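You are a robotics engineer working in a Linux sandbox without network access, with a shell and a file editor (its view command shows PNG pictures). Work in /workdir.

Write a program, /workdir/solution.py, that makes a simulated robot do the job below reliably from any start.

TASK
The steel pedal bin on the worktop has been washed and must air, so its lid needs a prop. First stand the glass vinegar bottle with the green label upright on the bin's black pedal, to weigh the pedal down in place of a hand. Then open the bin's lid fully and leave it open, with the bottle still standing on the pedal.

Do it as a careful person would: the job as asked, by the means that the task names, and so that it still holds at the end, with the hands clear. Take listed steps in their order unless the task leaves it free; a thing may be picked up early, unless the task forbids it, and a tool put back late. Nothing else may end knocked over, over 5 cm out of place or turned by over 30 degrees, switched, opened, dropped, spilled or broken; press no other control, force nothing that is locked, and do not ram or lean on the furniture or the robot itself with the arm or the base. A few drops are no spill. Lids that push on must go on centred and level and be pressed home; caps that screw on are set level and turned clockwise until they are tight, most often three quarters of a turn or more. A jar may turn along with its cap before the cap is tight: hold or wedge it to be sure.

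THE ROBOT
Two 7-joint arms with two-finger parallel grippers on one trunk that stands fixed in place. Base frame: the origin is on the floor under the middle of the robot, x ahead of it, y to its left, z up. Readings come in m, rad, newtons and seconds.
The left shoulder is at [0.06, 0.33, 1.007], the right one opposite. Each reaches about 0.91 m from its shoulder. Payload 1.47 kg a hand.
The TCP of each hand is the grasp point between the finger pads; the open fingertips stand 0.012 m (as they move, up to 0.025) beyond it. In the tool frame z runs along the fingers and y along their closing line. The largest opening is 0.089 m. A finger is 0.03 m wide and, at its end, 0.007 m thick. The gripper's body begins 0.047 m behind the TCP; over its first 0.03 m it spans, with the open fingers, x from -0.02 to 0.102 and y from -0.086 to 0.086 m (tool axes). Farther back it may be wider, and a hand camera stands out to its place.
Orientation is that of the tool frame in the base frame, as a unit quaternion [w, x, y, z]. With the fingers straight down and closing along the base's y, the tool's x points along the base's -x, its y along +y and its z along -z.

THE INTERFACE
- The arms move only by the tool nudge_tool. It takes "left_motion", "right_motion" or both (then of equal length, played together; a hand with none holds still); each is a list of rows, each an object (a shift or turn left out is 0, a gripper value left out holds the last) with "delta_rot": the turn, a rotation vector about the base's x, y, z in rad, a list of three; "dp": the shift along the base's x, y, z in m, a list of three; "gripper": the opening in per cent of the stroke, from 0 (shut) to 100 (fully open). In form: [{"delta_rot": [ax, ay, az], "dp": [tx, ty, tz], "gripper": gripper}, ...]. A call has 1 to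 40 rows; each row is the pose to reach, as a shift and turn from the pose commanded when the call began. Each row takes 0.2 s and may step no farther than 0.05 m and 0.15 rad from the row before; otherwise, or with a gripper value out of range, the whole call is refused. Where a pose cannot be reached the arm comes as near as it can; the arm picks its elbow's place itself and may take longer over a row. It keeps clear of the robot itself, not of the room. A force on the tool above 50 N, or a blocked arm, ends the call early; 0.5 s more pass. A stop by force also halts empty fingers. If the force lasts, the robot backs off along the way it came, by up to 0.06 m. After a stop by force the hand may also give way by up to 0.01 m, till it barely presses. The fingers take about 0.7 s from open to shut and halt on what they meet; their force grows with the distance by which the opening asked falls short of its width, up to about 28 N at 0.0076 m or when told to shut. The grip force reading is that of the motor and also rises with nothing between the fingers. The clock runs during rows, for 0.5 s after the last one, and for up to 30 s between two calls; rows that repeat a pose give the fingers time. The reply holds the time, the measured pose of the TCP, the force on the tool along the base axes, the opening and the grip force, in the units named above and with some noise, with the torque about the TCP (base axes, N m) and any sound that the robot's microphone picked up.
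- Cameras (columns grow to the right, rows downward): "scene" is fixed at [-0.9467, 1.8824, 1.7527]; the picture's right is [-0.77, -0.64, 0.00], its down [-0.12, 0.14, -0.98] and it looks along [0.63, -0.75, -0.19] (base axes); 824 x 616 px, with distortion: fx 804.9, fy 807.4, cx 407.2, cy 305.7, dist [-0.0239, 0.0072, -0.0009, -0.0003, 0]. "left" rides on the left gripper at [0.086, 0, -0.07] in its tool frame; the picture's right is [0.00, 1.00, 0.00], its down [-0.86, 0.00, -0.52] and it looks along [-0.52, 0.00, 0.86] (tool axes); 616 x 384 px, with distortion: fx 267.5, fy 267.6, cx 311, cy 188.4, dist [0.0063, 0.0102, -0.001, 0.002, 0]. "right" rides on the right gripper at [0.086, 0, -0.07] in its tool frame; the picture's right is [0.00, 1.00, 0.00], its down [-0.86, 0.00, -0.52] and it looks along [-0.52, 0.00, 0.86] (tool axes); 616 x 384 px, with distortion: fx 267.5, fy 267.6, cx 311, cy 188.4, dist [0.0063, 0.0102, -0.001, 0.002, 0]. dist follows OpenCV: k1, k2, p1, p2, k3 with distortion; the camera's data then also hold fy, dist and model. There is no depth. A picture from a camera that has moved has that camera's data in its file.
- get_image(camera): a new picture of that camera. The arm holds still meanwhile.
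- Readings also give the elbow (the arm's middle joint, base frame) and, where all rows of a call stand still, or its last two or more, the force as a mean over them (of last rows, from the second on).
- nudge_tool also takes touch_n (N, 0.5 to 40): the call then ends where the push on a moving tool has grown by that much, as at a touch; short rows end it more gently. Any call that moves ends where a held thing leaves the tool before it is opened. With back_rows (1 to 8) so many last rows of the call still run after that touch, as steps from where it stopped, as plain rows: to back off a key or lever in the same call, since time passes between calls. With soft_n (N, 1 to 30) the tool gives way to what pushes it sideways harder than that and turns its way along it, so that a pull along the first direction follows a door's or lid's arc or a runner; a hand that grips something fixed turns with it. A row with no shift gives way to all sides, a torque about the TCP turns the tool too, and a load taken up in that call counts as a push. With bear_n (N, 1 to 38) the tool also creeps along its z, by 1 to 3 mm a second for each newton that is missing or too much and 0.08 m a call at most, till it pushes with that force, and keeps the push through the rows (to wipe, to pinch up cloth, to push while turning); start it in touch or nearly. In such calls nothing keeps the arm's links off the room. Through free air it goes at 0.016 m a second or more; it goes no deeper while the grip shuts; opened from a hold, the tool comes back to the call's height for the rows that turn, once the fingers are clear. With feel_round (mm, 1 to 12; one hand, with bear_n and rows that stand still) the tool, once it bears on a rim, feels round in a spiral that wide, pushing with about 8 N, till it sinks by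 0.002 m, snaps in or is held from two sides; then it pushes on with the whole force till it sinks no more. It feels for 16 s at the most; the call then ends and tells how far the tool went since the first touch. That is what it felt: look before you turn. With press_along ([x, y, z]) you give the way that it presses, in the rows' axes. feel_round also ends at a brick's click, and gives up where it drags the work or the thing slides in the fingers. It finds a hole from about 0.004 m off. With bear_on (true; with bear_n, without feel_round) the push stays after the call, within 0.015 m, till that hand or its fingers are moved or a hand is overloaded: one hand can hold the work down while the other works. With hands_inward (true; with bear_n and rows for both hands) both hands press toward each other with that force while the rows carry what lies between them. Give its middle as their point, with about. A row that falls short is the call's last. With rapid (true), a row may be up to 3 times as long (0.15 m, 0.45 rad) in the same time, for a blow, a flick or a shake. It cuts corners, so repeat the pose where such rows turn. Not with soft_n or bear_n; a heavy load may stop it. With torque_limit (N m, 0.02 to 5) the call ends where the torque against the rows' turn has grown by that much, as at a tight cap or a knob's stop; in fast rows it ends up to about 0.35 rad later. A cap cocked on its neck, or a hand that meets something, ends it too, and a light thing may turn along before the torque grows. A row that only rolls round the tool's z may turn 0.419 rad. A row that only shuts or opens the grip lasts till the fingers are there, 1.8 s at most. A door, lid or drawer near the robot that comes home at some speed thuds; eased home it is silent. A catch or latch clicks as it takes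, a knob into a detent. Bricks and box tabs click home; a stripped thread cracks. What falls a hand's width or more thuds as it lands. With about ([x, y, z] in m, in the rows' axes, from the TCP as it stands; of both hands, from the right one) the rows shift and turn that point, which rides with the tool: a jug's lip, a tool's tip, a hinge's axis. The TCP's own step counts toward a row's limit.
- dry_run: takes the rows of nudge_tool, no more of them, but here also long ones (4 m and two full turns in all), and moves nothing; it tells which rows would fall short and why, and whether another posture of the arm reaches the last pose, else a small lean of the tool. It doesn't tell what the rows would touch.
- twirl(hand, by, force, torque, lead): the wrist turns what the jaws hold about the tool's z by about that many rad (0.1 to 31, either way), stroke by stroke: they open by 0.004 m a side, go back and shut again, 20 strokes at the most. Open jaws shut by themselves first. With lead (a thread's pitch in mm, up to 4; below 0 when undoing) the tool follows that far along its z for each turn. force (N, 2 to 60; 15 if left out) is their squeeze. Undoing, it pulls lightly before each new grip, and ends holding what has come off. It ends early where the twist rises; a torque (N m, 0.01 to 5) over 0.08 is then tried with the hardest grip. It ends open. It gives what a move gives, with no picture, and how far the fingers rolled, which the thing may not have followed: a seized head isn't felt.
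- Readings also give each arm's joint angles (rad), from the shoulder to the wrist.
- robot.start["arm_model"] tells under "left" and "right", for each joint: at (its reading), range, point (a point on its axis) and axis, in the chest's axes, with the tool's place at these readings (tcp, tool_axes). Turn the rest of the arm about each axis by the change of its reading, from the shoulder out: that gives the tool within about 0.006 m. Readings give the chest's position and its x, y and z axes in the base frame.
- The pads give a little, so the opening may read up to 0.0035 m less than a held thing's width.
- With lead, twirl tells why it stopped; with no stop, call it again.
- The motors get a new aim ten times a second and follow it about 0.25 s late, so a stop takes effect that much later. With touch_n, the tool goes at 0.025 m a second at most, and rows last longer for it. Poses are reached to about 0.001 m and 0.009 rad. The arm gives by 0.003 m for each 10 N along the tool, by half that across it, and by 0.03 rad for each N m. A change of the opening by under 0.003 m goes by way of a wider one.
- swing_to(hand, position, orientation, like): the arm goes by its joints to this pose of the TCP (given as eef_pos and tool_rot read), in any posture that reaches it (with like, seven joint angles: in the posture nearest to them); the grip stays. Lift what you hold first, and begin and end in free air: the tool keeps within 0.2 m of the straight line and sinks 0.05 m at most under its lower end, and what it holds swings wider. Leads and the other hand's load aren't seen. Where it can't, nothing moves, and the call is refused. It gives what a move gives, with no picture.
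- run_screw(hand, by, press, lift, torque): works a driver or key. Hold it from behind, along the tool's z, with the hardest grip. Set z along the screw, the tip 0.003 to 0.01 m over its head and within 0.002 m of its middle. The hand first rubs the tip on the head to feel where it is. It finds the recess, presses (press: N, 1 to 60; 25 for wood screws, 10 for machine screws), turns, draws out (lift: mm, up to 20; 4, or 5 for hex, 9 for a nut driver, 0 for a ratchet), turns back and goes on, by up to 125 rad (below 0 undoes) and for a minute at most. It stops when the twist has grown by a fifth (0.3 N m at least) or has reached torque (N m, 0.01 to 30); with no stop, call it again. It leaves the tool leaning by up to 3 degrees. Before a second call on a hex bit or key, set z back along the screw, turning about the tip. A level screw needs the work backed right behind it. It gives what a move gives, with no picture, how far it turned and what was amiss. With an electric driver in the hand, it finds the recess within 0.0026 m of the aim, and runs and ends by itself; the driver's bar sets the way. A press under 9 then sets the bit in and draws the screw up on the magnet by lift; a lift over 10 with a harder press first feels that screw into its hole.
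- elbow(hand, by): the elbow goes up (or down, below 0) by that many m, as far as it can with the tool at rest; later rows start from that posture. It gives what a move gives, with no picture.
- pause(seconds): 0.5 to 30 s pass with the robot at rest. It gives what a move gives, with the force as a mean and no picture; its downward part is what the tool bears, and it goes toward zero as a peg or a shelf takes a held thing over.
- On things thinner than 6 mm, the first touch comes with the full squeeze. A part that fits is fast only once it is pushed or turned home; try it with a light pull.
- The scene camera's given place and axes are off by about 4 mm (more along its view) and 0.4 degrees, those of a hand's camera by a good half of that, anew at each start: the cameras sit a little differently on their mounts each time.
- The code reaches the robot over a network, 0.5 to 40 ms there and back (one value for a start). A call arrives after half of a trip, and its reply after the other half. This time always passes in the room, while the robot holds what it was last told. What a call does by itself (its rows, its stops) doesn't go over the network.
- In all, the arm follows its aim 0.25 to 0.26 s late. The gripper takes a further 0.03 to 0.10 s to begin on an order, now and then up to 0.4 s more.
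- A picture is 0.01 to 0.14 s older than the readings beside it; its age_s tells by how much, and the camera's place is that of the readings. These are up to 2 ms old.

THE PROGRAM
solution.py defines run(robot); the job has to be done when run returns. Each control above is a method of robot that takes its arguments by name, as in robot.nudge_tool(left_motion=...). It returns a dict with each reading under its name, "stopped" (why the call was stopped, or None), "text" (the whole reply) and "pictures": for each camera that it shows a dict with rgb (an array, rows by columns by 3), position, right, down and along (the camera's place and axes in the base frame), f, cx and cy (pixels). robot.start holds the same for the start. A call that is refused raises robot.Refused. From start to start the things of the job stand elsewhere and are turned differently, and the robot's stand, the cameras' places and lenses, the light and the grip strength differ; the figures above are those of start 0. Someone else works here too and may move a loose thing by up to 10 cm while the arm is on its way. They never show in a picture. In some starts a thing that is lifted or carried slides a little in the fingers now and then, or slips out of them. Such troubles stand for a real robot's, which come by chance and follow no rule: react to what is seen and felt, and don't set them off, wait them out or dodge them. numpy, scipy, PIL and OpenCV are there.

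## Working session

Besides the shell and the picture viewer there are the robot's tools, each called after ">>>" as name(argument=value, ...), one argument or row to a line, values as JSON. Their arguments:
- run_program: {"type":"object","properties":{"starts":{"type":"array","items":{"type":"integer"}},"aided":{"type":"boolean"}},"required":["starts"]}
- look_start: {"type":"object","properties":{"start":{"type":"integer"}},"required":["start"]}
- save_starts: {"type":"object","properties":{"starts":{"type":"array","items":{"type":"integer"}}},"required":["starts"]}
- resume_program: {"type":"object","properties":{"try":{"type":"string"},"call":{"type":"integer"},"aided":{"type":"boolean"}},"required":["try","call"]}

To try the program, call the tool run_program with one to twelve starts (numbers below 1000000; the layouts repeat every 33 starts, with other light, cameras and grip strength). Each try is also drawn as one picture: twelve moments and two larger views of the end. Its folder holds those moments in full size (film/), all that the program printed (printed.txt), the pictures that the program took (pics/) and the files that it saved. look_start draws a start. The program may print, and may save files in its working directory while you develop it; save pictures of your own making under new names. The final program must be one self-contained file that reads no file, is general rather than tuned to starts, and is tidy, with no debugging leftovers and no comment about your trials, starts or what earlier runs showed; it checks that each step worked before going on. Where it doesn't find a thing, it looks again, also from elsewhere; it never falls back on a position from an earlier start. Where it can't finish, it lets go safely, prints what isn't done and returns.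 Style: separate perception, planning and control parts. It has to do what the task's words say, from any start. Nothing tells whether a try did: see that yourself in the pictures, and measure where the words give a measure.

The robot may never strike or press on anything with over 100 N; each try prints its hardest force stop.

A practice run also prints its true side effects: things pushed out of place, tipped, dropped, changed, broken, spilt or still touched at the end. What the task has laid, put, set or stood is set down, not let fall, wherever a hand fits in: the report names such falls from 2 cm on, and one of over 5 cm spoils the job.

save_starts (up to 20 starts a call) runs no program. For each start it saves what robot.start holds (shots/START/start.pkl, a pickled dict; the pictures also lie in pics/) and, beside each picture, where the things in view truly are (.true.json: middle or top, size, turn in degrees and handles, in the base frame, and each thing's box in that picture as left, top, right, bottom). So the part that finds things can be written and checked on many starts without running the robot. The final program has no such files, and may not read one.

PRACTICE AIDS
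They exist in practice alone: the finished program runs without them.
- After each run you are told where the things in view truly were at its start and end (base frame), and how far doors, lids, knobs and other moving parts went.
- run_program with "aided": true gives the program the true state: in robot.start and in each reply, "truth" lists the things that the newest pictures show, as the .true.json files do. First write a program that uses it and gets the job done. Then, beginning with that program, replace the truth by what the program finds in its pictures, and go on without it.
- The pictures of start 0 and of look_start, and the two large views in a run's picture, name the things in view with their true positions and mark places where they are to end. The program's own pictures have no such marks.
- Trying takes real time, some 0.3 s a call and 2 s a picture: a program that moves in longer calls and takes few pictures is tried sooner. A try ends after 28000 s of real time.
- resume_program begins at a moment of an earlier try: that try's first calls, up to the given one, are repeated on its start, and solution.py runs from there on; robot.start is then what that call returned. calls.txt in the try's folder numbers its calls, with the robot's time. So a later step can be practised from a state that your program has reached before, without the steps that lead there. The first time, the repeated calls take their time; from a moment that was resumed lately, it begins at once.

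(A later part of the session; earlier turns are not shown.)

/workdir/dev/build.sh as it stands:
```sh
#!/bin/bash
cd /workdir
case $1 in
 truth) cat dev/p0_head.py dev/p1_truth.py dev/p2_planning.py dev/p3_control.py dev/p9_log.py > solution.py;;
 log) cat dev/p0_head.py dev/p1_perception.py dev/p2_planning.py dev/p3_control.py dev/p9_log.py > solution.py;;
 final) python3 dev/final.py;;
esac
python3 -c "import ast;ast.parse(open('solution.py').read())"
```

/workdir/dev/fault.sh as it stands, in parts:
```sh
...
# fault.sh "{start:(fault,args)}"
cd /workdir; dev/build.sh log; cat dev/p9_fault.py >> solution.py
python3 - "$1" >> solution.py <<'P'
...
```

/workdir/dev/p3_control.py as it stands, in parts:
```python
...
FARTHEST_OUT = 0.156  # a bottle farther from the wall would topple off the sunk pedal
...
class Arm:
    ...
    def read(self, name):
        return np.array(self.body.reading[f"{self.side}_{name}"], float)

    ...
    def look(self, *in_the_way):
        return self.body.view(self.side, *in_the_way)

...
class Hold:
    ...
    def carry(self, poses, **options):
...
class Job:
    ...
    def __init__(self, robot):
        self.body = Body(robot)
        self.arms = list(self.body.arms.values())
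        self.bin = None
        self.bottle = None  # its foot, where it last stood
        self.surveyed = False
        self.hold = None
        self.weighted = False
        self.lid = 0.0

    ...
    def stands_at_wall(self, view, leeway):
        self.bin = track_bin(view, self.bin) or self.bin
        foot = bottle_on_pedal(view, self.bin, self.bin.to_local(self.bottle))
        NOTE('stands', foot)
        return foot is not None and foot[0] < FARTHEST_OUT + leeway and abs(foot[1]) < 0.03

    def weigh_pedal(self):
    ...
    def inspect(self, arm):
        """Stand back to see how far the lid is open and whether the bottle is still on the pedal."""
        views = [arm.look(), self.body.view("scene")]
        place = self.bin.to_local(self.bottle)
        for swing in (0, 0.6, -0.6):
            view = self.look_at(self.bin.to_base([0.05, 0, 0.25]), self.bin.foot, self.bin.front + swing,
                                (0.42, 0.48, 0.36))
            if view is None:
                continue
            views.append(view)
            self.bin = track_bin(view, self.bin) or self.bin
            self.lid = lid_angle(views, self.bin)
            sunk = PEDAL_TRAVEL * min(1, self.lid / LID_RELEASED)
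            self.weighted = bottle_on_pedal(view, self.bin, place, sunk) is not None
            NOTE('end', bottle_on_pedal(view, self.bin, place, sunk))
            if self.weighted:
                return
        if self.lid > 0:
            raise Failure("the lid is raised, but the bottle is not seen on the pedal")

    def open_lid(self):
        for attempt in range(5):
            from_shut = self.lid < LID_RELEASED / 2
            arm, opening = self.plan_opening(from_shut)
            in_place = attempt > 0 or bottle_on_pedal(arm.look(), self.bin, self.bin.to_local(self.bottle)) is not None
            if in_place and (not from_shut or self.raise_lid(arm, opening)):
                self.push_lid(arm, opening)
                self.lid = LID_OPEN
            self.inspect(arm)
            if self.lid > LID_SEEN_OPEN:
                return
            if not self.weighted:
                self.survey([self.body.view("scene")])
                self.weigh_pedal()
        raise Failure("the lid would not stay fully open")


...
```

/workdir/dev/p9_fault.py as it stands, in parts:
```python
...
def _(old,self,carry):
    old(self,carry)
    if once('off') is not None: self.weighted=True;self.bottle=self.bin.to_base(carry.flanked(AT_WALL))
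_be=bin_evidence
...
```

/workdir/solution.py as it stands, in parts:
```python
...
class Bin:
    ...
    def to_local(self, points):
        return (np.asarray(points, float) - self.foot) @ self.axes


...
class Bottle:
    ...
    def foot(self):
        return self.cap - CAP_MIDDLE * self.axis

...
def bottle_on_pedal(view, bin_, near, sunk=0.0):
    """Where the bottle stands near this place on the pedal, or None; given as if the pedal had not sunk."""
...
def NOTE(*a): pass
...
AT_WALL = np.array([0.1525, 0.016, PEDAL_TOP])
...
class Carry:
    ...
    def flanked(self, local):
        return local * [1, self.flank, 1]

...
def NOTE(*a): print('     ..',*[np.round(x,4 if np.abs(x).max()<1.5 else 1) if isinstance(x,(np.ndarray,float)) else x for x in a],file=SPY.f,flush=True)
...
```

```bash
cd /workdir; python3 - <<'P'
def sub(f,a,b):
    s=open(f).read();assert s.count(a)==1,(f,a,s.count(a));open(f,'w').write(s.replace(a,b))
p3='dev/p3_control.py'
sub(p3,'''        foot = bottle_on_pedal(view, self.bin, self.bin.to_local(self.bottle))
        NOTE('stands', foot)
        return foot is not None and foot[0] < FARTHEST_OUT + leeway and abs(foot[1]) < 0.03
''','''        self.seat = bottle_on_pedal(view, self.bin, self.bin.to_local(self.bottle))
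        NOTE('stands', self.seat)
        return self.seat is not None and self.seat[0] < FARTHEST_OUT + leeway and abs(self.seat[1]) < 0.03
''')
sub(p3,'''        self.weighted = False
        self.lid''','''        self.seat = None  # where on the bin it was seen standing
        self.weighted = False
        self.lid''')
sub(p3,'''        place = self.bin.to_local(self.bottle)
        for swing in (0, 0.6''','''        for swing in (0, 0.6''')
sub(p3,'''self.weighted = bottle_on_pedal(view, self.bin, place, sunk)''','''self.weighted = bottle_on_pedal(view, self.bin, self.seat, sunk)''')
sub(p3,'''NOTE('end', bottle_on_pedal(view, self.bin, place, sunk))''','''NOTE('end', bottle_on_pedal(view, self.bin, self.seat, sunk))''')
sub(p3,'''bottle_on_pedal(arm.look(), self.bin, self.bin.to_local(self.bottle))''','''bottle_on_pedal(arm.look(), self.bin, self.seat)''')
sub('dev/p9_fault.py',"self.weighted=True;","self.weighted=True;self.seat=carry.flanked(AT_WALL);")
P
dev/build.sh final; awk 'length>120{print NR": "length}' solution.py; grep -n "NOTE\|truth\|start [0-9]" solution.py; sed -n '/^class Job/,$p' solution.py
```

```text
class Job:
    """The steps of the job, with their checks."""

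    def __init__(self, robot):
        self.body = Body(robot)
        self.arms = list(self.body.arms.values())
        self.bin = None
        self.bottle = None  # its foot, where it last stood
        self.surveyed = False
        self.hold = None
        self.seat = None  # where on the bin it was seen standing
        self.weighted = False
        self.lid = 0.0

    # ---------------------------------------------------------------------- getting there

    def nearest_arms(self, point):
        return sorted(self.arms, key=lambda arm: np.linalg.norm(arm.chain.shoulder - point))

    def other(self, arm):
        return next(other for other in self.arms if other is not arm)

    def best_plan(self, arm, options, openings=None, parked=False, **changes):
        """The arm's best plan, or None; changes tell how the room differs while it does an option."""
        others = np.vstack([MAST, self.other(arm).home_spheres if parked else self.other(arm).spheres()])
        room = Room(self.bin, others, arm.chain.shoulder, self.surveyed, self.bottle, self.lid)
        return plan_motion(arm.chain, arm.joints, arm.width, room, options, replace(room, **changes),
                           openings or [arm.width])

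    def take_up(self, arm, options, openings=None, **changes):
        """Bring the arm to the beginning of its best option; return that option's settings, or None."""
        for _ in range(3):
            plan = self.best_plan(arm, options, openings, **changes)
            if plan is None or arm.travel(plan):
                return plan and plan.settings
        return None

    def engage(self, options_for, openings, **changes):
        """Let the arm that is better placed take up a step, with the other out of its way."""
        options = {arm: options_for(arm) for arm in self.arms}
        plans = {arm: self.best_plan(arm, options[arm], openings, True, **changes) for arm in self.arms}
        for arm in sorted((arm for arm in plans if plans[arm]), key=lambda arm: plans[arm].cost):
            other = self.other(arm)
            if not other.parked:
                self.take_up(other, [Option(other.home, [other.home])])
            elif arm.travel(plans[arm]):
                return arm, plans[arm].settings
            settings = self.take_up(arm, options[arm], openings, **changes)
            if settings:
                return arm, settings
        return None

    # ---------------------------------------------------------------------- looking

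    def look_at(self, target, centre, azimuth, distances):
        """A hand's view of target from round about centre, or None if no hand gets there."""
        for arm in self.nearest_arms(centre + distances[0] * heading(azimuth)):
            if self.take_up(arm, look_options(arm.mount, target, centre, azimuth, distances)):
                return arm.look()
        return None

    def measure_bin(self, view, known):
        """Take the bin's pose from a close view; a known bin need not show its pedal. Tell whether that worked."""
        seen = fit_bin(view, self.bin.foot) or known and track_bin(view, known)
        self.bin = seen or self.bin
        return bool(seen)

    def survey_bin(self, views):
        """Look closely at the likeliest place of the bin, and at the next if it is not there; return that view."""
        known = self.bin
        places = grid(known.foot, 0.15, 0.01) if known else places_in_reach([arm.chain.shoulder for arm in self.arms])
        scores = np.zeros(len(places))
        for swing in (0, 0.7, -0.7) * 3:
            scores += bin_evidence(views, places)
            place = places[scores.argmax()]
            self.bin = known or Bin(place, bearing(self.nearest_arms(place)[0].chain.shoulder - place))
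            self.bin = replace(self.bin, foot=place)
            azimuth = self.bin.front + swing
            view = self.look_at(place + 0.1 * heading(azimuth) + 0.17 * UP, place, azimuth, (0.38, 0.44, 0.33))
            if view and self.measure_bin(view, known):
                return view
            scores[np.linalg.norm(places - place, axis=1) < 0.1] -= 30
            views = [view or self.body.view("scene")]
        raise Failure("the bin and its pedal were not found")

    def survey(self, views):
        """Find the bin, then look along the worktop on both sides of it until the bottle is seen."""
        self.surveyed = False
        views = [self.survey_bin(views)]
        for side in (0.15, 0.4, -0.15, -0.4, 0.0, 0.3):
            place = self.bin.to_base([0.08, side, 0])
            view = self.look_at(place + 0.14 * UP, place, self.bin.front, (0.3, 0.36, 0.24))
            if view is None:
                continue
            if abs(side) < 0.2:
                self.measure_bin(view, self.bin)
            views = [views[-1], view]
            foot = find_bottle(views, self.bin)
            if foot is not None:
                self.bottle, self.surveyed = foot, True
                return
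        raise Failure("no standing bottle was found")

    def measure_wall(self, view):
        """Take the bin's place from the camera that also sees the held bottle."""
        before, seen = self.bin, track_bin(view, self.bin)
        self.bin = seen or before
        if seen is None or np.linalg.norm(seen.foot - before.foot) > 0.018:
            raise Setback("the bin is not where it was")

    # ---------------------------------------------------------------------- the bottle

    def plan_carry(self):
        for to_pedal in (True, False):
            chosen = self.engage(lambda arm: carry_options(self.bin, self.bottle, arm.chain.shoulder, to_pedal),
                                 CARRY_OPENINGS, bottle=None)
            if chosen:
                return chosen
        raise Failure("no arm can bring the bottle to the pedal")

    def close_in(self, arm, carry):
        """Lead the open fingers round the cap, watching it; tell whether they got there with all in place."""
        planned, sightings = self.bottle, []
        for back, leeway in ((0.07, 0.02), (0.035, 0.014), (0.0, 0.009)):
            view = arm.look()
            seen = fit_bottle(view, Bottle(self.bottle + CAP_MIDDLE * UP), leeway / 2)
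            if seen is None:
                return False
            sightings.append((view.eye, seen.cap))
            expected, self.bottle = self.bottle, standing_at(planned, sightings)
            if np.linalg.norm(self.bottle - expected) > leeway:
                return False
            if back == 0 and bin_has_moved([view, self.body.view("scene")], self.bin):
                return False
            if not arm.reach(carry.grasp(self.bottle, back), stride=0.012):
                return False
        return True

    def pick(self, arm, carry):
        before = arm.pose
        arm.grip(APPROACH_OPENING)
        if self.close_in(arm, carry):
            arm.grip(0)
            if abs(arm.width - 2 * CAP_RADIUS) < 0.006:
                self.hold = Hold(arm, self.bottle)
                return
            arm.grip(APPROACH_OPENING)
        arm.follow([before])
        raise Setback("the cap was not where it had been seen, or the bin had moved")

    def bring(self, carry):
        """Carry the held bottle to its place and stand it there."""
        hold, start = self.hold, self.bottle
        hold.carry([carry.grasp(start + CARRY_LIFT * UP)], stride=0.005)
        hold.watch()
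        hold.carry(carry.transfer(self.bin, start), touch_n=5.0)
        if not on_pedal(self.bin, start):
            hold.watch()
            hold.plumb()
            if bin_has_moved([self.body.view("scene")], self.bin):
                raise Setback("the bin has moved")
        if carry.to_pedal:
            hold.carry([carry.raised(self.bin, start), carry.holding(self.bin, BEFORE_WALL, HOVER_LIFT)], touch_n=5.0)
            self.measure_wall(hold.watch(HOVER_LIFT))
            hold.carry([carry.holding(self.bin, OVER_PEDAL, HOVER_LIFT)], stride=0.004)
        else:
            hold.carry([carry.holding(self.bin, BESIDE_PEDAL, CARRY_LIFT)])
        if not (hold.set_against_wall(self.bin) if carry.to_pedal else hold.set_down()):
            raise Setback("nothing was felt under the bottle")
        self.bottle = self.bin.to_base(carry.flanked(AT_WALL if carry.to_pedal else BESIDE_PEDAL))
        self.release()

    def release(self):
        arm, self.hold = self.hold.arm, None
        arm.grip(RELEASE_OPENING)
        arm.follow([backed_off(arm.pose, RETREAT)], stride=0.012)

    def let_go(self):
        """Stand a held bottle on the worktop, clear of the pedal, and draw the hand back."""
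        hold = self.hold
        if hold is None:
            return
        if hold.gripped:
            hold.arm.follow(way_off_pedal(self.bin, hold.bottle.foot, hold.arm.pose), stride=0.008)
        if hold.borne:
            hold.plumb()
            hold.set_down(np.cross(hold.bottle.axis, UP))
        self.bottle = hold.bottle.foot
        self.release()

    def stands_at_wall(self, view, leeway):
        self.bin = track_bin(view, self.bin) or self.bin
        self.seat = bottle_on_pedal(view, self.bin, self.bin.to_local(self.bottle))
        return self.seat is not None and self.seat[0] < FARTHEST_OUT + leeway and abs(self.seat[1]) < 0.03

    def weigh_pedal(self):
        leeway = 0.0
        for _ in range(ATTEMPTS):
            arm, carry = self.plan_carry()
            try:
                self.pick(arm, carry)
                self.bring(carry)
                if carry.to_pedal:
                    self.weighted = self.stands_at_wall(arm.look(), leeway)
                    leeway += 0.001
            except Setback as setback:
                print(f"Looking again: {setback}.")
                self.let_go()
            if self.weighted:
                return
            self.survey([arm.look(), self.body.view("scene")])
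        raise Failure("the bottle would not stand on the pedal")

    # ---------------------------------------------------------------------- the lid

    def plan_opening(self, from_shut):
        options = opening_options(self.bin, from_shut)
        chosen = self.engage(lambda arm: options, [0.0] * len(options[0].poses), lid=None)
        if not chosen:
            raise Failure("no arm can reach the lid")
        chosen[0].grip(0)
        return chosen

    def get_under_tab(self, arm, opening):
        """Feel for the wall under the tab; tell whether the fingertips are in place there."""
        arm.reach(opening.under_tab(self.bin, 0.004))
        if not arm.shift(-0.026 * self.bin.axes[:, 0], 36, touch_n=2.0):
            return False
        position, orientation = arm.pose
        gap = np.linalg.norm(self.bin.to_local(position + FINGERTIP @ orientation.T)[:, :2], axis=1).min() - BIN_RADIUS
        self.bin = replace(self.bin, foot=self.bin.to_base([gap, 0, 0]))
        return arm.reach(opening.under_tab(self.bin), stride=0.005)

    def raise_lid(self, arm, opening):
        """Raise the lid by its tab until the bottle holds it; if it resists, lower it again. Tell whether it rose."""
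        if self.get_under_tab(arm, opening):
            arc = opening.raising(self.bin, 0, LID_RELEASED, 21)
            if not arm.follow(arc, stride=0.005, touch_n=8.0):
                self.body.call("pause", seconds=1.5)
                return True
            arm.retrace([opening.under_tab(self.bin)] + arc, stride=0.005)
        arm.follow([opening.under_tab(self.bin, 0.08)])
        return False

    def push_lid(self, arm, opening):
        """Push the raised lid on until its stop is felt, and draw the hand back."""
        arm.follow(opening.pushing(self.bin, LID_RELEASED - 0.05, LID_RELEASED - 0.05, 1), stride=0.012)
        if not arm.follow(opening.pushing(self.bin, LID_RELEASED, LID_NEARLY_OPEN, 7), stride=0.004, touch_n=3.0):
            arm.follow(opening.pushing(self.bin, LID_NEARLY_OPEN, LID_OVERTRAVEL, 2), stride=0.0007, touch_n=1.5)
        arm.follow([opening.withdrawn(self.bin)])

    def inspect(self, arm):
        """Stand back to see how far the lid is open and whether the bottle is still on the pedal."""
        views = [arm.look(), self.body.view("scene")]
        for swing in (0, 0.6, -0.6):
            view = self.look_at(self.bin.to_base([0.05, 0, 0.25]), self.bin.foot, self.bin.front + swing,
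                                (0.42, 0.48, 0.36))
            if view is None:
                continue
            views.append(view)
            self.bin = track_bin(view, self.bin) or self.bin
            self.lid = lid_angle(views, self.bin)
            sunk = PEDAL_TRAVEL * min(1, self.lid / LID_RELEASED)
            self.weighted = bottle_on_pedal(view, self.bin, self.seat, sunk) is not None
            if self.weighted:
                return
        if self.lid > 0:
            raise Failure("the lid is raised, but the bottle is not seen on the pedal")

    def open_lid(self):
        for attempt in range(5):
            from_shut = self.lid < LID_RELEASED / 2
            arm, opening = self.plan_opening(from_shut)
            in_place = attempt > 0 or bottle_on_pedal(arm.look(), self.bin, self.seat) is not None
            if in_place and (not from_shut or self.raise_lid(arm, opening)):
                self.push_lid(arm, opening)
                self.lid = LID_OPEN
            self.inspect(arm)
            if self.lid > LID_SEEN_OPEN:
                return
            if not self.weighted:
                self.survey([self.body.view("scene")])
                self.weigh_pedal()
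        raise Failure("the lid would not stay fully open")


def run(robot):
    job = Job(robot)
    try:
        job.survey(job.body.first_views())
        job.weigh_pedal()
        job.open_lid()
        print("Done: the bottle stands on the pedal and the lid is fully open.")
    except (Failure, robot.Refused) as reason:
        with suppress(robot.Refused):
            job.let_go()
        missing = "the lid is not fully open" if job.weighted else "the bottle does not prop the lid open"
        print(f"Not done: {missing} ({reason}).")
```

>>> run_program(
  starts=[3003,3004,3005,3006,3007,3008,3009,3010,3011,3012,3013],
)

```text
start 3003: the program ran to its end; ended at 139 s after 48 calls; force stops 0; side effects: none; picture: runs/024_start3003/film.png
truly, at the start (base frame, m): condiment bottle middle [0.488, 0.315, 1.03], turned -80.0 degrees; pedal middle [0.44, 0.5, 0.953], turned to -0.0 degrees (shut 0.0, open 6.0); pedal bin lid middle [0.589, 0.5, 1.277], turned to -0.0 degrees (shut 0.0, open 94.0); lid middle [0.488, 0.315, 1.141], turned -80.0 degrees; pedal bin middle [0.59, 0.5, 1.086], turned -90.0 degrees
truly, at the end (base frame, m): condiment bottle middle [0.427, 0.477, 1.046], turned -91.0 degrees; pedal middle [0.441, 0.5, 0.925], turned to 6.5 degrees (shut 0.0, open 6.0); pedal bin lid middle [0.738, 0.5, 1.388], turned to 94.0 degrees (shut 0.0, open 94.0); lid middle [0.414, 0.477, 1.156], turned -91.0 degrees
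truly, parts that move: pedal turns from 0 (shut) to 6 (open) degrees: -0 at the start, -0 to 6.5 on the way, 6.5 at the end; pedal bin lid turns from 0 (shut) to 94 (open) degrees: -0 at the start, -0 to 94 on the way, 94 at the end; middle drawer slides from 0 (shut) to 380 (open) mm: 0 at the start, 0 to 0 on the way, 0 at the end; plate cupboard door turns from 0 (shut) to 92 (open) degrees: 0 at the start, 0 to 0 on the way, 0 at the end
Done: the bottle stands on the pedal and the lid is fully open.

start 3004: the program ran to its end; ended at 146 s after 48 calls; force stops 0; side effects: none; picture: runs/024_start3004/film.png
truly, at the start (base frame, m): condiment bottle middle [0.286, -1.113, 1.03], turned -77.0 degrees; pedal middle [0.29, -0.75, 0.953], turned to -0.0 degrees (shut 0.0, open 6.0); pedal bin lid middle [0.439, -0.75, 1.277], turned to -0.0 degrees (shut 0.0, open 94.0); fried fish piece middle [0.415, 0.296, 0.94], turned -90.0 degrees; fried fish piece middle [0.448, 0.322, 0.943], turned -90.0 degrees; fried fish piece middle [0.441, 0.263, 0.944], turned -90.0 degrees; fried fish piece middle [0.451, 0.371, 0.941], turned -90.0 degrees; frying pan middle [0.457, 0.202, 0.978], turned -116.0 degrees; fried fish piece middle [0.494, 0.321, 0.941], turned -90.0 degrees; fried fish piece middle [0.496, 0.385, 0.946], turned -90.0 degrees; fried fish piece middle [0.474, 0.227, 0.94], turned -90.0 degrees; fried fish piece middle [0.508, 0.269, 0.942], turned -90.0 degrees; fried fish piece middle [0.53, 0.332, 0.942], turned -90.0 degrees; fried fish piece middle [0.513, 0.223, 0.945], turned -90.0 degrees; fried fish piece middle [0.548, 0.376, 0.942], turned -90.0 degrees; fried fish piece middle [0.546, 0.284, 0.941], turned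 -90.0 degrees
truly, at the end (base frame, m): condiment bottle middle [0.275, -0.765, 1.046], turned -18.0 degrees; pedal middle [0.291, -0.75, 0.925], turned to 6.5 degrees (shut 0.0, open 6.0); pedal bin lid middle [0.588, -0.75, 1.388], turned to 94.0 degrees (shut 0.0, open 94.0); lid middle [0.262, -0.765, 1.156], turned -18.0 degrees; fried fish piece middle [0.415, 0.296, 0.94], turned -90.0 degrees; fried fish piece middle [0.448, 0.322, 0.943], turned -90.0 degrees; fried fish piece middle [0.441, 0.263, 0.944], turned -90.0 degrees; fried fish piece middle [0.451, 0.371, 0.941], turned -90.0 degrees; frying pan middle [0.457, 0.202, 0.978], turned -116.0 degrees; fried fish piece middle [0.494, 0.321, 0.941], turned -90.0 degrees; fried fish piece middle [0.496, 0.385, 0.946], turned -90.0 degrees; fried fish piece middle [0.474, 0.227, 0.94], turned -90.0 degrees; fried fish piece middle [0.508, 0.269, 0.942], turned -90.0 degrees; fried fish piece middle [0.53, 0.332, 0.942], turned -90.0 degrees; fried fish piece middle [0.513, 0.223, 0.945], turned -90.0 degrees; fried fish piece middle [0.548, 0.376, 0.942], turned -90.0 degrees
truly, parts that move: pedal turns from 0 (shut) to 6 (open) degrees: -0 at the start, -0 to 6.5 on the way, 6.5 at the end; pedal bin lid turns from 0 (shut) to 94 (open) degrees: -0 at the start, -0 to 94 on the way, 94 at the end
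Done: the bottle stands on the pedal and the lid is fully open.

start 3005: the program ran to its end; ended at 154 s after 50 calls; force stops 0; side effects: none; picture: runs/024_start3005/film.png
truly, at the start (base frame, m): condiment bottle middle [0.03, -0.583, 1.03], turned -93.0 degrees; pedal middle [0.45, -0.59, 0.953], turned to -0.0 degrees (shut 0.0, open 6.0); pedal bin lid middle [0.45, -0.739, 1.277], turned to -0.0 degrees (shut 0.0, open 94.0); lid middle [0.03, -0.583, 1.141], turned -93.0 degrees; skimmer middle [0.1, -0.84, 0.923], turned 178.0 degrees; raw fish steak middle [0.087, -0.978, 0.931], turned -61.0 degrees; raw fish steak middle [0.15, -0.979, 0.93], turned -108.0 degrees; ramekin middle [-0.05, -0.97, 0.937], turned 180.0 degrees; raw fish steak middle [0.213, -0.977, 0.933], turned -155.0 degrees; fish tray middle [0.15, -1.01, 0.928], turned 180.0 degrees; raw fish steak middle [0.086, -1.04, 0.93], turned 80.0 degrees; raw fish steak middle [0.152, -1.043, 0.932], turned 33.0 degrees; pedal bin middle [0.45, -0.74, 1.086], turned -180.0 degrees
truly, at the end (base frame, m): condiment bottle middle [0.431, -0.576, 1.046], turned -88.0 degrees; pedal middle [0.45, -0.591, 0.925], turned to 6.5 degrees (shut 0.0, open 6.0); pedal bin lid middle [0.45, -0.888, 1.388], turned to 94.0 degrees (shut 0.0, open 94.0); lid middle [0.431, -0.563, 1.156], turned -88.0 degrees
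truly, parts that move: pedal turns from 0 (shut) to 6 (open) degrees: -0 at the start, -0 to 6.5 on the way, 6.5 at the end; pedal bin lid turns from 0 (shut) to 94 (open) degrees: -0 at the start, -0 to 94 on the way, 94 at the end; middle drawer slides from 0 (shut) to 380 (open) mm: 0 at the start, 0 to 0 on the way, 0 at the end; plate cupboard door turns from 0 (shut) to 92 (open) degrees: 0 at the start, 0 to 0 on the way, 0 at the end
Done: the bottle stands on the pedal and the lid is fully open.

start 3006: the program ran to its end; ended at 150 s after 49 calls; force stops 0; side effects: none; picture: runs/024_start3006/film.png
truly, at the start (base frame, m): condiment bottle middle [0.825, 0.21, 1.03], turned 88.0 degrees; pedal middle [0.523, 0.382, 0.953], turned to -0.0 degrees (shut 0.0, open 6.0); pedal bin lid middle [0.629, 0.487, 1.277], turned to -0.0 degrees (shut 0.0, open 94.0); pedal bin middle [0.629, 0.488, 1.086], turned -45.0 degrees
truly, at the end (base frame, m): condiment bottle middle [0.522, 0.361, 1.046], turned 96.0 degrees; pedal middle [0.524, 0.383, 0.925], turned to 6.5 degrees (shut 0.0, open 6.0); pedal bin lid middle [0.734, 0.593, 1.388], turned to 94.0 degrees (shut 0.0, open 94.0); lid middle [0.513, 0.353, 1.156], turned 96.0 degrees
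truly, parts that move: pedal turns from 0 (shut) to 6 (open) degrees: -0 at the start, -0 to 6.5 on the way, 6.5 at the end; pedal bin lid turns from 0 (shut) to 94 (open) degrees: -0 at the start, -0 to 94 on the way, 94 at the end; middle drawer slides from 0 (shut) to 380 (open) mm: 0 at the start, 0 to 0 on the way, 0 at the end; plate cupboard door turns from 0 (shut) to 92 (open) degrees: 0 at the start, 0 to 0 on the way, 0 at the end
Done: the bottle stands on the pedal and the lid is fully open.

start 3007: the program ran to its end; ended at 143 s after 49 calls; force stops 0; side effects: none; picture: runs/024_start3007/film.png
truly, at the start (base frame, m): condiment bottle middle [0.698, 0.245, 1.03], turned 51.0 degrees; pedal middle [0.382, 0.453, 0.953], turned to -0.0 degrees (shut 0.0, open 6.0); pedal bin lid middle [0.487, 0.558, 1.277], turned to -0.0 degrees (shut 0.0, open 94.0); pedal bin middle [0.488, 0.559, 1.086], turned -45.0 degrees; lid middle [0.698, 0.245, 1.141], turned 51.0 degrees
truly, at the end (base frame, m): condiment bottle middle [0.386, 0.429, 1.046], turned 61.0 degrees; pedal middle [0.383, 0.453, 0.925], turned to 6.5 degrees (shut 0.0, open 6.0); pedal bin lid middle [0.593, 0.663, 1.388], turned to 94.0 degrees (shut 0.0, open 94.0); lid middle [0.377, 0.42, 1.156], turned 61.0 degrees
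truly, parts that move: pedal turns from 0 (shut) to 6 (open) degrees: -0 at the start, -0 to 6.5 on the way, 6.5 at the end; pedal bin lid turns from 0 (shut) to 94 (open) degrees: -0 at the start, -0 to 94 on the way, 94 at the end; middle drawer slides from 0 (shut) to 380 (open) mm: 0 at the start, 0 to 0 on the way, 0 at the end; plate cupboard door turns from 0 (shut) to 92 (open) degrees: 0 at the start, 0 to 0 on the way, 0 at the end
Done: the bottle stands on the pedal and the lid is fully open.

start 3008: the program ran to its end; ended at 147 s after 48 calls; force stops 0; side effects: none; picture: runs/024_start3008/film.png
truly, at the start (base frame, m): condiment bottle middle [0.834, 0.141, 1.03], turned -85.0 degrees; pedal middle [0.523, 0.382, 0.953], turned to -0.0 degrees (shut 0.0, open 6.0); pedal bin lid middle [0.629, 0.487, 1.277], turned to -0.0 degrees (shut 0.0, open 94.0); pedal bin middle [0.629, 0.488, 1.086], turned -45.0 degrees
truly, at the end (base frame, m): condiment bottle middle [0.525, 0.36, 1.046], turned -70.0 degrees; pedal middle [0.524, 0.383, 0.925], turned to 6.5 degrees (shut 0.0, open 6.0); pedal bin lid middle [0.734, 0.593, 1.388], turned to 94.0 degrees (shut 0.0, open 94.0); lid middle [0.516, 0.351, 1.156], turned -70.0 degrees
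truly, parts that move: pedal turns from 0 (shut) to 6 (open) degrees: -0 at the start, -0 to 6.5 on the way, 6.5 at the end; pedal bin lid turns from 0 (shut) to 94 (open) degrees: -0 at the start, -0 to 94 on the way, 94 at the end; middle drawer slides from 0 (shut) to 380 (open) mm: 0 at the start, 0 to 0 on the way, 0 at the end; plate cupboard door turns from 0 (shut) to 92 (open) degrees: 0 at the start, 0 to 0 on the way, 0 at the end
Done: the bottle stands on the pedal and the lid is fully open.

start 3009: the program ran to its end; ended at 147 s after 47 calls; force stops 0; side effects: none; picture: runs/024_start3009/film.png
truly, at the start (base frame, m): condiment bottle middle [0.791, 0.507, 1.03], turned -7.0 degrees; pedal middle [0.4, 0.54, 0.953], turned to -0.0 degrees (shut 0.0, open 6.0); pedal bin lid middle [0.4, 0.689, 1.277], turned to -0.0 degrees (shut 0.0, open 94.0); pedal bin middle [0.4, 0.69, 1.086], turned 0.0 degrees
truly, at the end (base frame, m): condiment bottle middle [0.41, 0.524, 1.046], turned 23.0 degrees; pedal middle [0.4, 0.541, 0.925], turned to 6.5 degrees (shut 0.0, open 6.0); pedal bin lid middle [0.4, 0.838, 1.388], turned to 94.0 degrees (shut 0.0, open 94.0); lid middle [0.41, 0.512, 1.156], turned 23.0 degrees
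truly, parts that move: pedal turns from 0 (shut) to 6 (open) degrees: -0 at the start, -0 to 6.5 on the way, 6.5 at the end; pedal bin lid turns from 0 (shut) to 94 (open) degrees: -0 at the start, -0 to 94 on the way, 94 at the end; middle drawer slides from 0 (shut) to 380 (open) mm: 0 at the start, 0 to 0 on the way, 0 at the end; plate cupboard door turns from 0 (shut) to 92 (open) degrees: 0 at the start, 0 to 0 on the way, 0 at the end
Done: the bottle stands on the pedal and the lid is fully open.

start 3010: the program ran to its end; ended at 152 s after 48 calls; force stops 0; side effects: none; picture: runs/024_start3010/film.png
truly, at the start (base frame, m): condiment bottle middle [0.823, -0.175, 1.03], turned -95.0 degrees; pedal middle [0.523, 0.099, 0.953], turned to -0.0 degrees (shut 0.0, open 6.0); pedal bin lid middle [0.629, 0.204, 1.277], turned to -0.0 degrees (shut 0.0, open 94.0); fork middle [0.509, 0.474, 0.925], turned 123.0 degrees; pedal bin middle [0.629, 0.205, 1.086], turned -45.0 degrees
truly, at the end (base frame, m): condiment bottle middle [0.527, 0.075, 1.046], turned -75.0 degrees; pedal middle [0.524, 0.1, 0.925], turned to 6.5 degrees (shut 0.0, open 6.0); pedal bin lid middle [0.734, 0.31, 1.388], turned to 94.0 degrees (shut 0.0, open 94.0); lid middle [0.518, 0.066, 1.156], turned -75.0 degrees
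truly, parts that move: pedal turns from 0 (shut) to 6 (open) degrees: -0 at the start, -0 to 6.5 on the way, 6.5 at the end; pedal bin lid turns from 0 (shut) to 94 (open) degrees: -0 at the start, -0 to 94 on the way, 94 at the end; middle drawer slides from 0 (shut) to 380 (open) mm: 0 at the start, 0 to 0 on the way, 0 at the end; plate cupboard door turns from 0 (shut) to 92 (open) degrees: 0 at the start, 0 to 0 on the way, 0 at the end
Done: the bottle stands on the pedal and the lid is fully open.

start 3011: the program ran to its end; ended at 142 s after 49 calls; force stops 0; side effects: none; picture: runs/024_start3011/film.png
truly, at the start (base frame, m): condiment bottle middle [0.722, 0.149, 1.03], turned -152.0 degrees; pedal middle [0.453, 0.382, 0.953], turned to -0.0 degrees (shut 0.0, open 6.0); pedal bin lid middle [0.558, 0.487, 1.277], turned to -0.0 degrees (shut 0.0, open 94.0); pedal bin middle [0.559, 0.488, 1.086], turned -45.0 degrees; lid middle [0.722, 0.149, 1.141], turned -152.0 degrees
truly, at the end (base frame, m): condiment bottle middle [0.452, 0.361, 1.046], turned -110.0 degrees; pedal middle [0.453, 0.383, 0.925], turned to 6.5 degrees (shut 0.0, open 6.0); pedal bin lid middle [0.663, 0.593, 1.388], turned to 94.0 degrees (shut 0.0, open 94.0); lid middle [0.443, 0.352, 1.156], turned -110.0 degrees
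truly, parts that move: pedal turns from 0 (shut) to 6 (open) degrees: -0 at the start, -0 to 6.5 on the way, 6.5 at the end; pedal bin lid turns from 0 (shut) to 94 (open) degrees: -0 at the start, -0 to 94 on the way, 94 at the end; middle drawer slides from 0 (shut) to 380 (open) mm: 0 at the start, 0 to 0 on the way, 0 at the end; plate cupboard door turns from 0 (shut) to 92 (open) degrees: 0 at the start, 0 to 0 on the way, 0 at the end
Done: the bottle stands on the pedal and the lid is fully open.

start 3012: the program ran to its end; ended at 141 s after 47 calls; force stops 0; side effects: none; picture: runs/024_start3012/film.png
truly, at the start (base frame, m): condiment bottle middle [0.653, 0.446, 1.03], turned -159.0 degrees; pedal middle [0.453, 0.523, 0.953], turned to -0.0 degrees (shut 0.0, open 6.0); pedal bin lid middle [0.558, 0.629, 1.277], turned to -0.0 degrees (shut 0.0, open 94.0); lid middle [0.653, 0.446, 1.141], turned -159.0 degrees; pedal bin middle [0.559, 0.629, 1.086], turned -45.0 degrees
truly, at the end (base frame, m): condiment bottle middle [0.457, 0.499, 1.046], turned -156.0 degrees; pedal middle [0.453, 0.524, 0.925], turned to 6.5 degrees (shut 0.0, open 6.0); pedal bin lid middle [0.663, 0.734, 1.388], turned to 94.0 degrees (shut 0.0, open 94.0); lid middle [0.448, 0.49, 1.156], turned -156.0 degrees
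truly, parts that move: pedal turns from 0 (shut) to 6 (open) degrees: -0 at the start, -0 to 6.5 on the way, 6.5 at the end; pedal bin lid turns from 0 (shut) to 94 (open) degrees: -0 at the start, -0 to 94 on the way, 94 at the end; middle drawer slides from 0 (shut) to 380 (open) mm: 0 at the start, 0 to 0 on the way, 0 at the end; plate cupboard door turns from 0 (shut) to 92 (open) degrees: 0 at the start, 0 to 0 on the way, 0 at the end
Done: the bottle stands on the pedal and the lid is fully open.

start 3013: the program ran to its end; ended at 145 s after 48 calls; force stops 0; side effects: none; picture: runs/024_start3013/film.png
truly, at the start (base frame, m): condiment bottle middle [0.274, -0.812, 1.03], turned 48.0 degrees; pedal middle [0.453, -0.453, 0.953], turned to -0.0 degrees (shut 0.0, open 6.0); pedal bin lid middle [0.558, -0.558, 1.277], turned to -0.0 degrees (shut 0.0, open 94.0); pedal bin middle [0.559, -0.559, 1.086], turned -135.0 degrees
truly, at the end (base frame, m): condiment bottle middle [0.429, -0.456, 1.046], turned 58.0 degrees; pedal middle [0.453, -0.453, 0.925], turned to 6.5 degrees (shut 0.0, open 6.0); pedal bin lid middle [0.663, -0.663, 1.388], turned to 94.0 degrees (shut 0.0, open 94.0); lid middle [0.42, -0.447, 1.156], turned 58.0 degrees
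truly, parts that move: pedal turns from 0 (shut) to 6 (open) degrees: -0 at the start, -0 to 6.5 on the way, 6.5 at the end; pedal bin lid turns from 0 (shut) to 94 (open) degrees: -0 at the start, -0 to 94 on the way, 94 at the end; plate cupboard door turns from 0 (shut) to 92 (open) degrees: 0 at the start, 0 to 0 on the way, 0 at the end
Done: the bottle stands on the pedal and the lid is fully open.
```

View /workdir/runs/024_start3004/film.png

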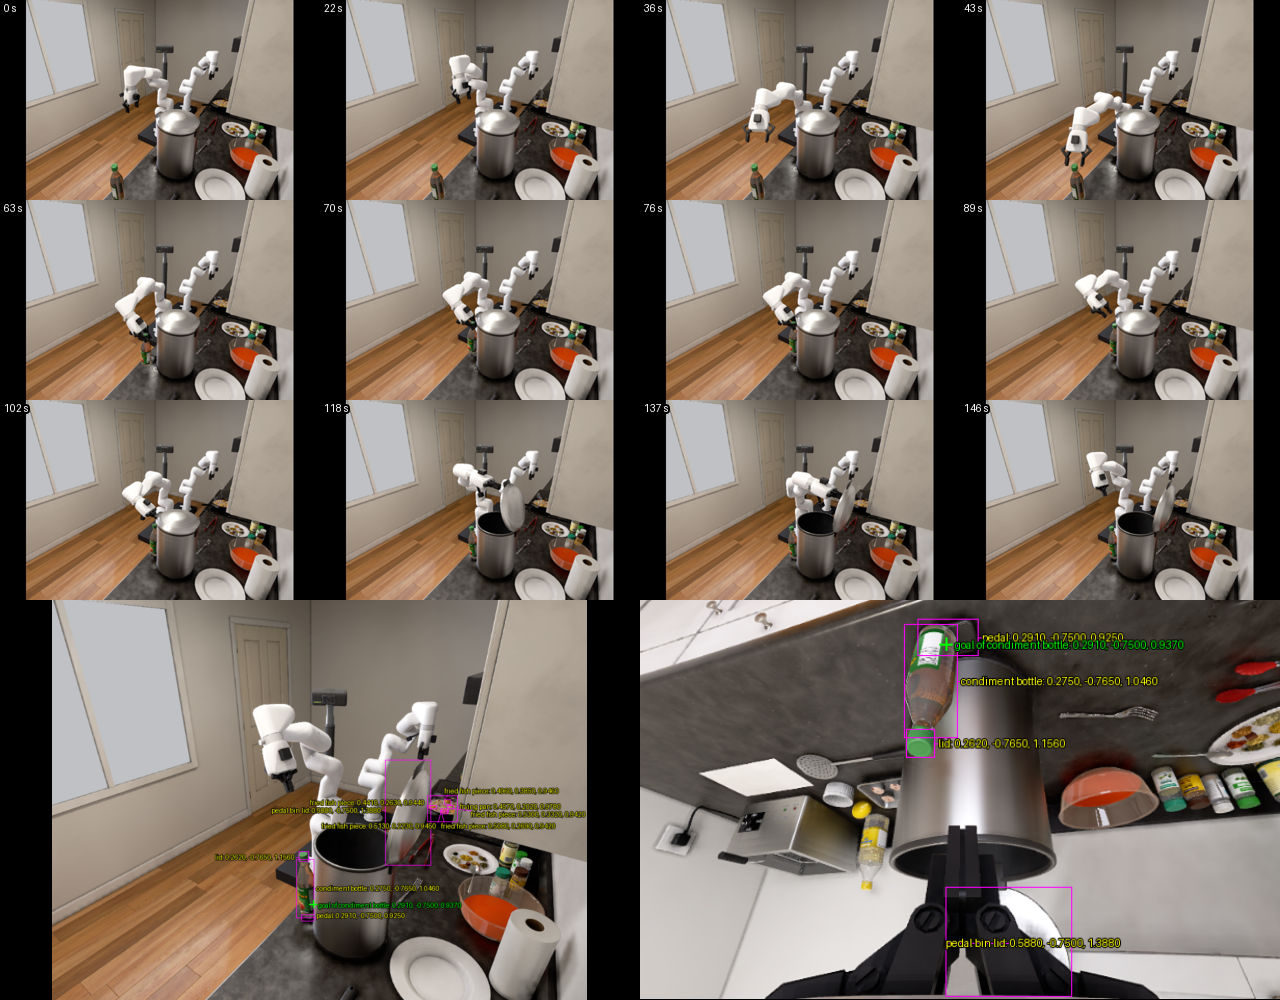

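```bash
md5sum /workdir/solution.py; cp /workdir/solution.py /workdir/dev/final_v1.py
```

```text
a3c9b8b661d44a3ff72cc1f7d0ed9282  /workdir/solution.py
```

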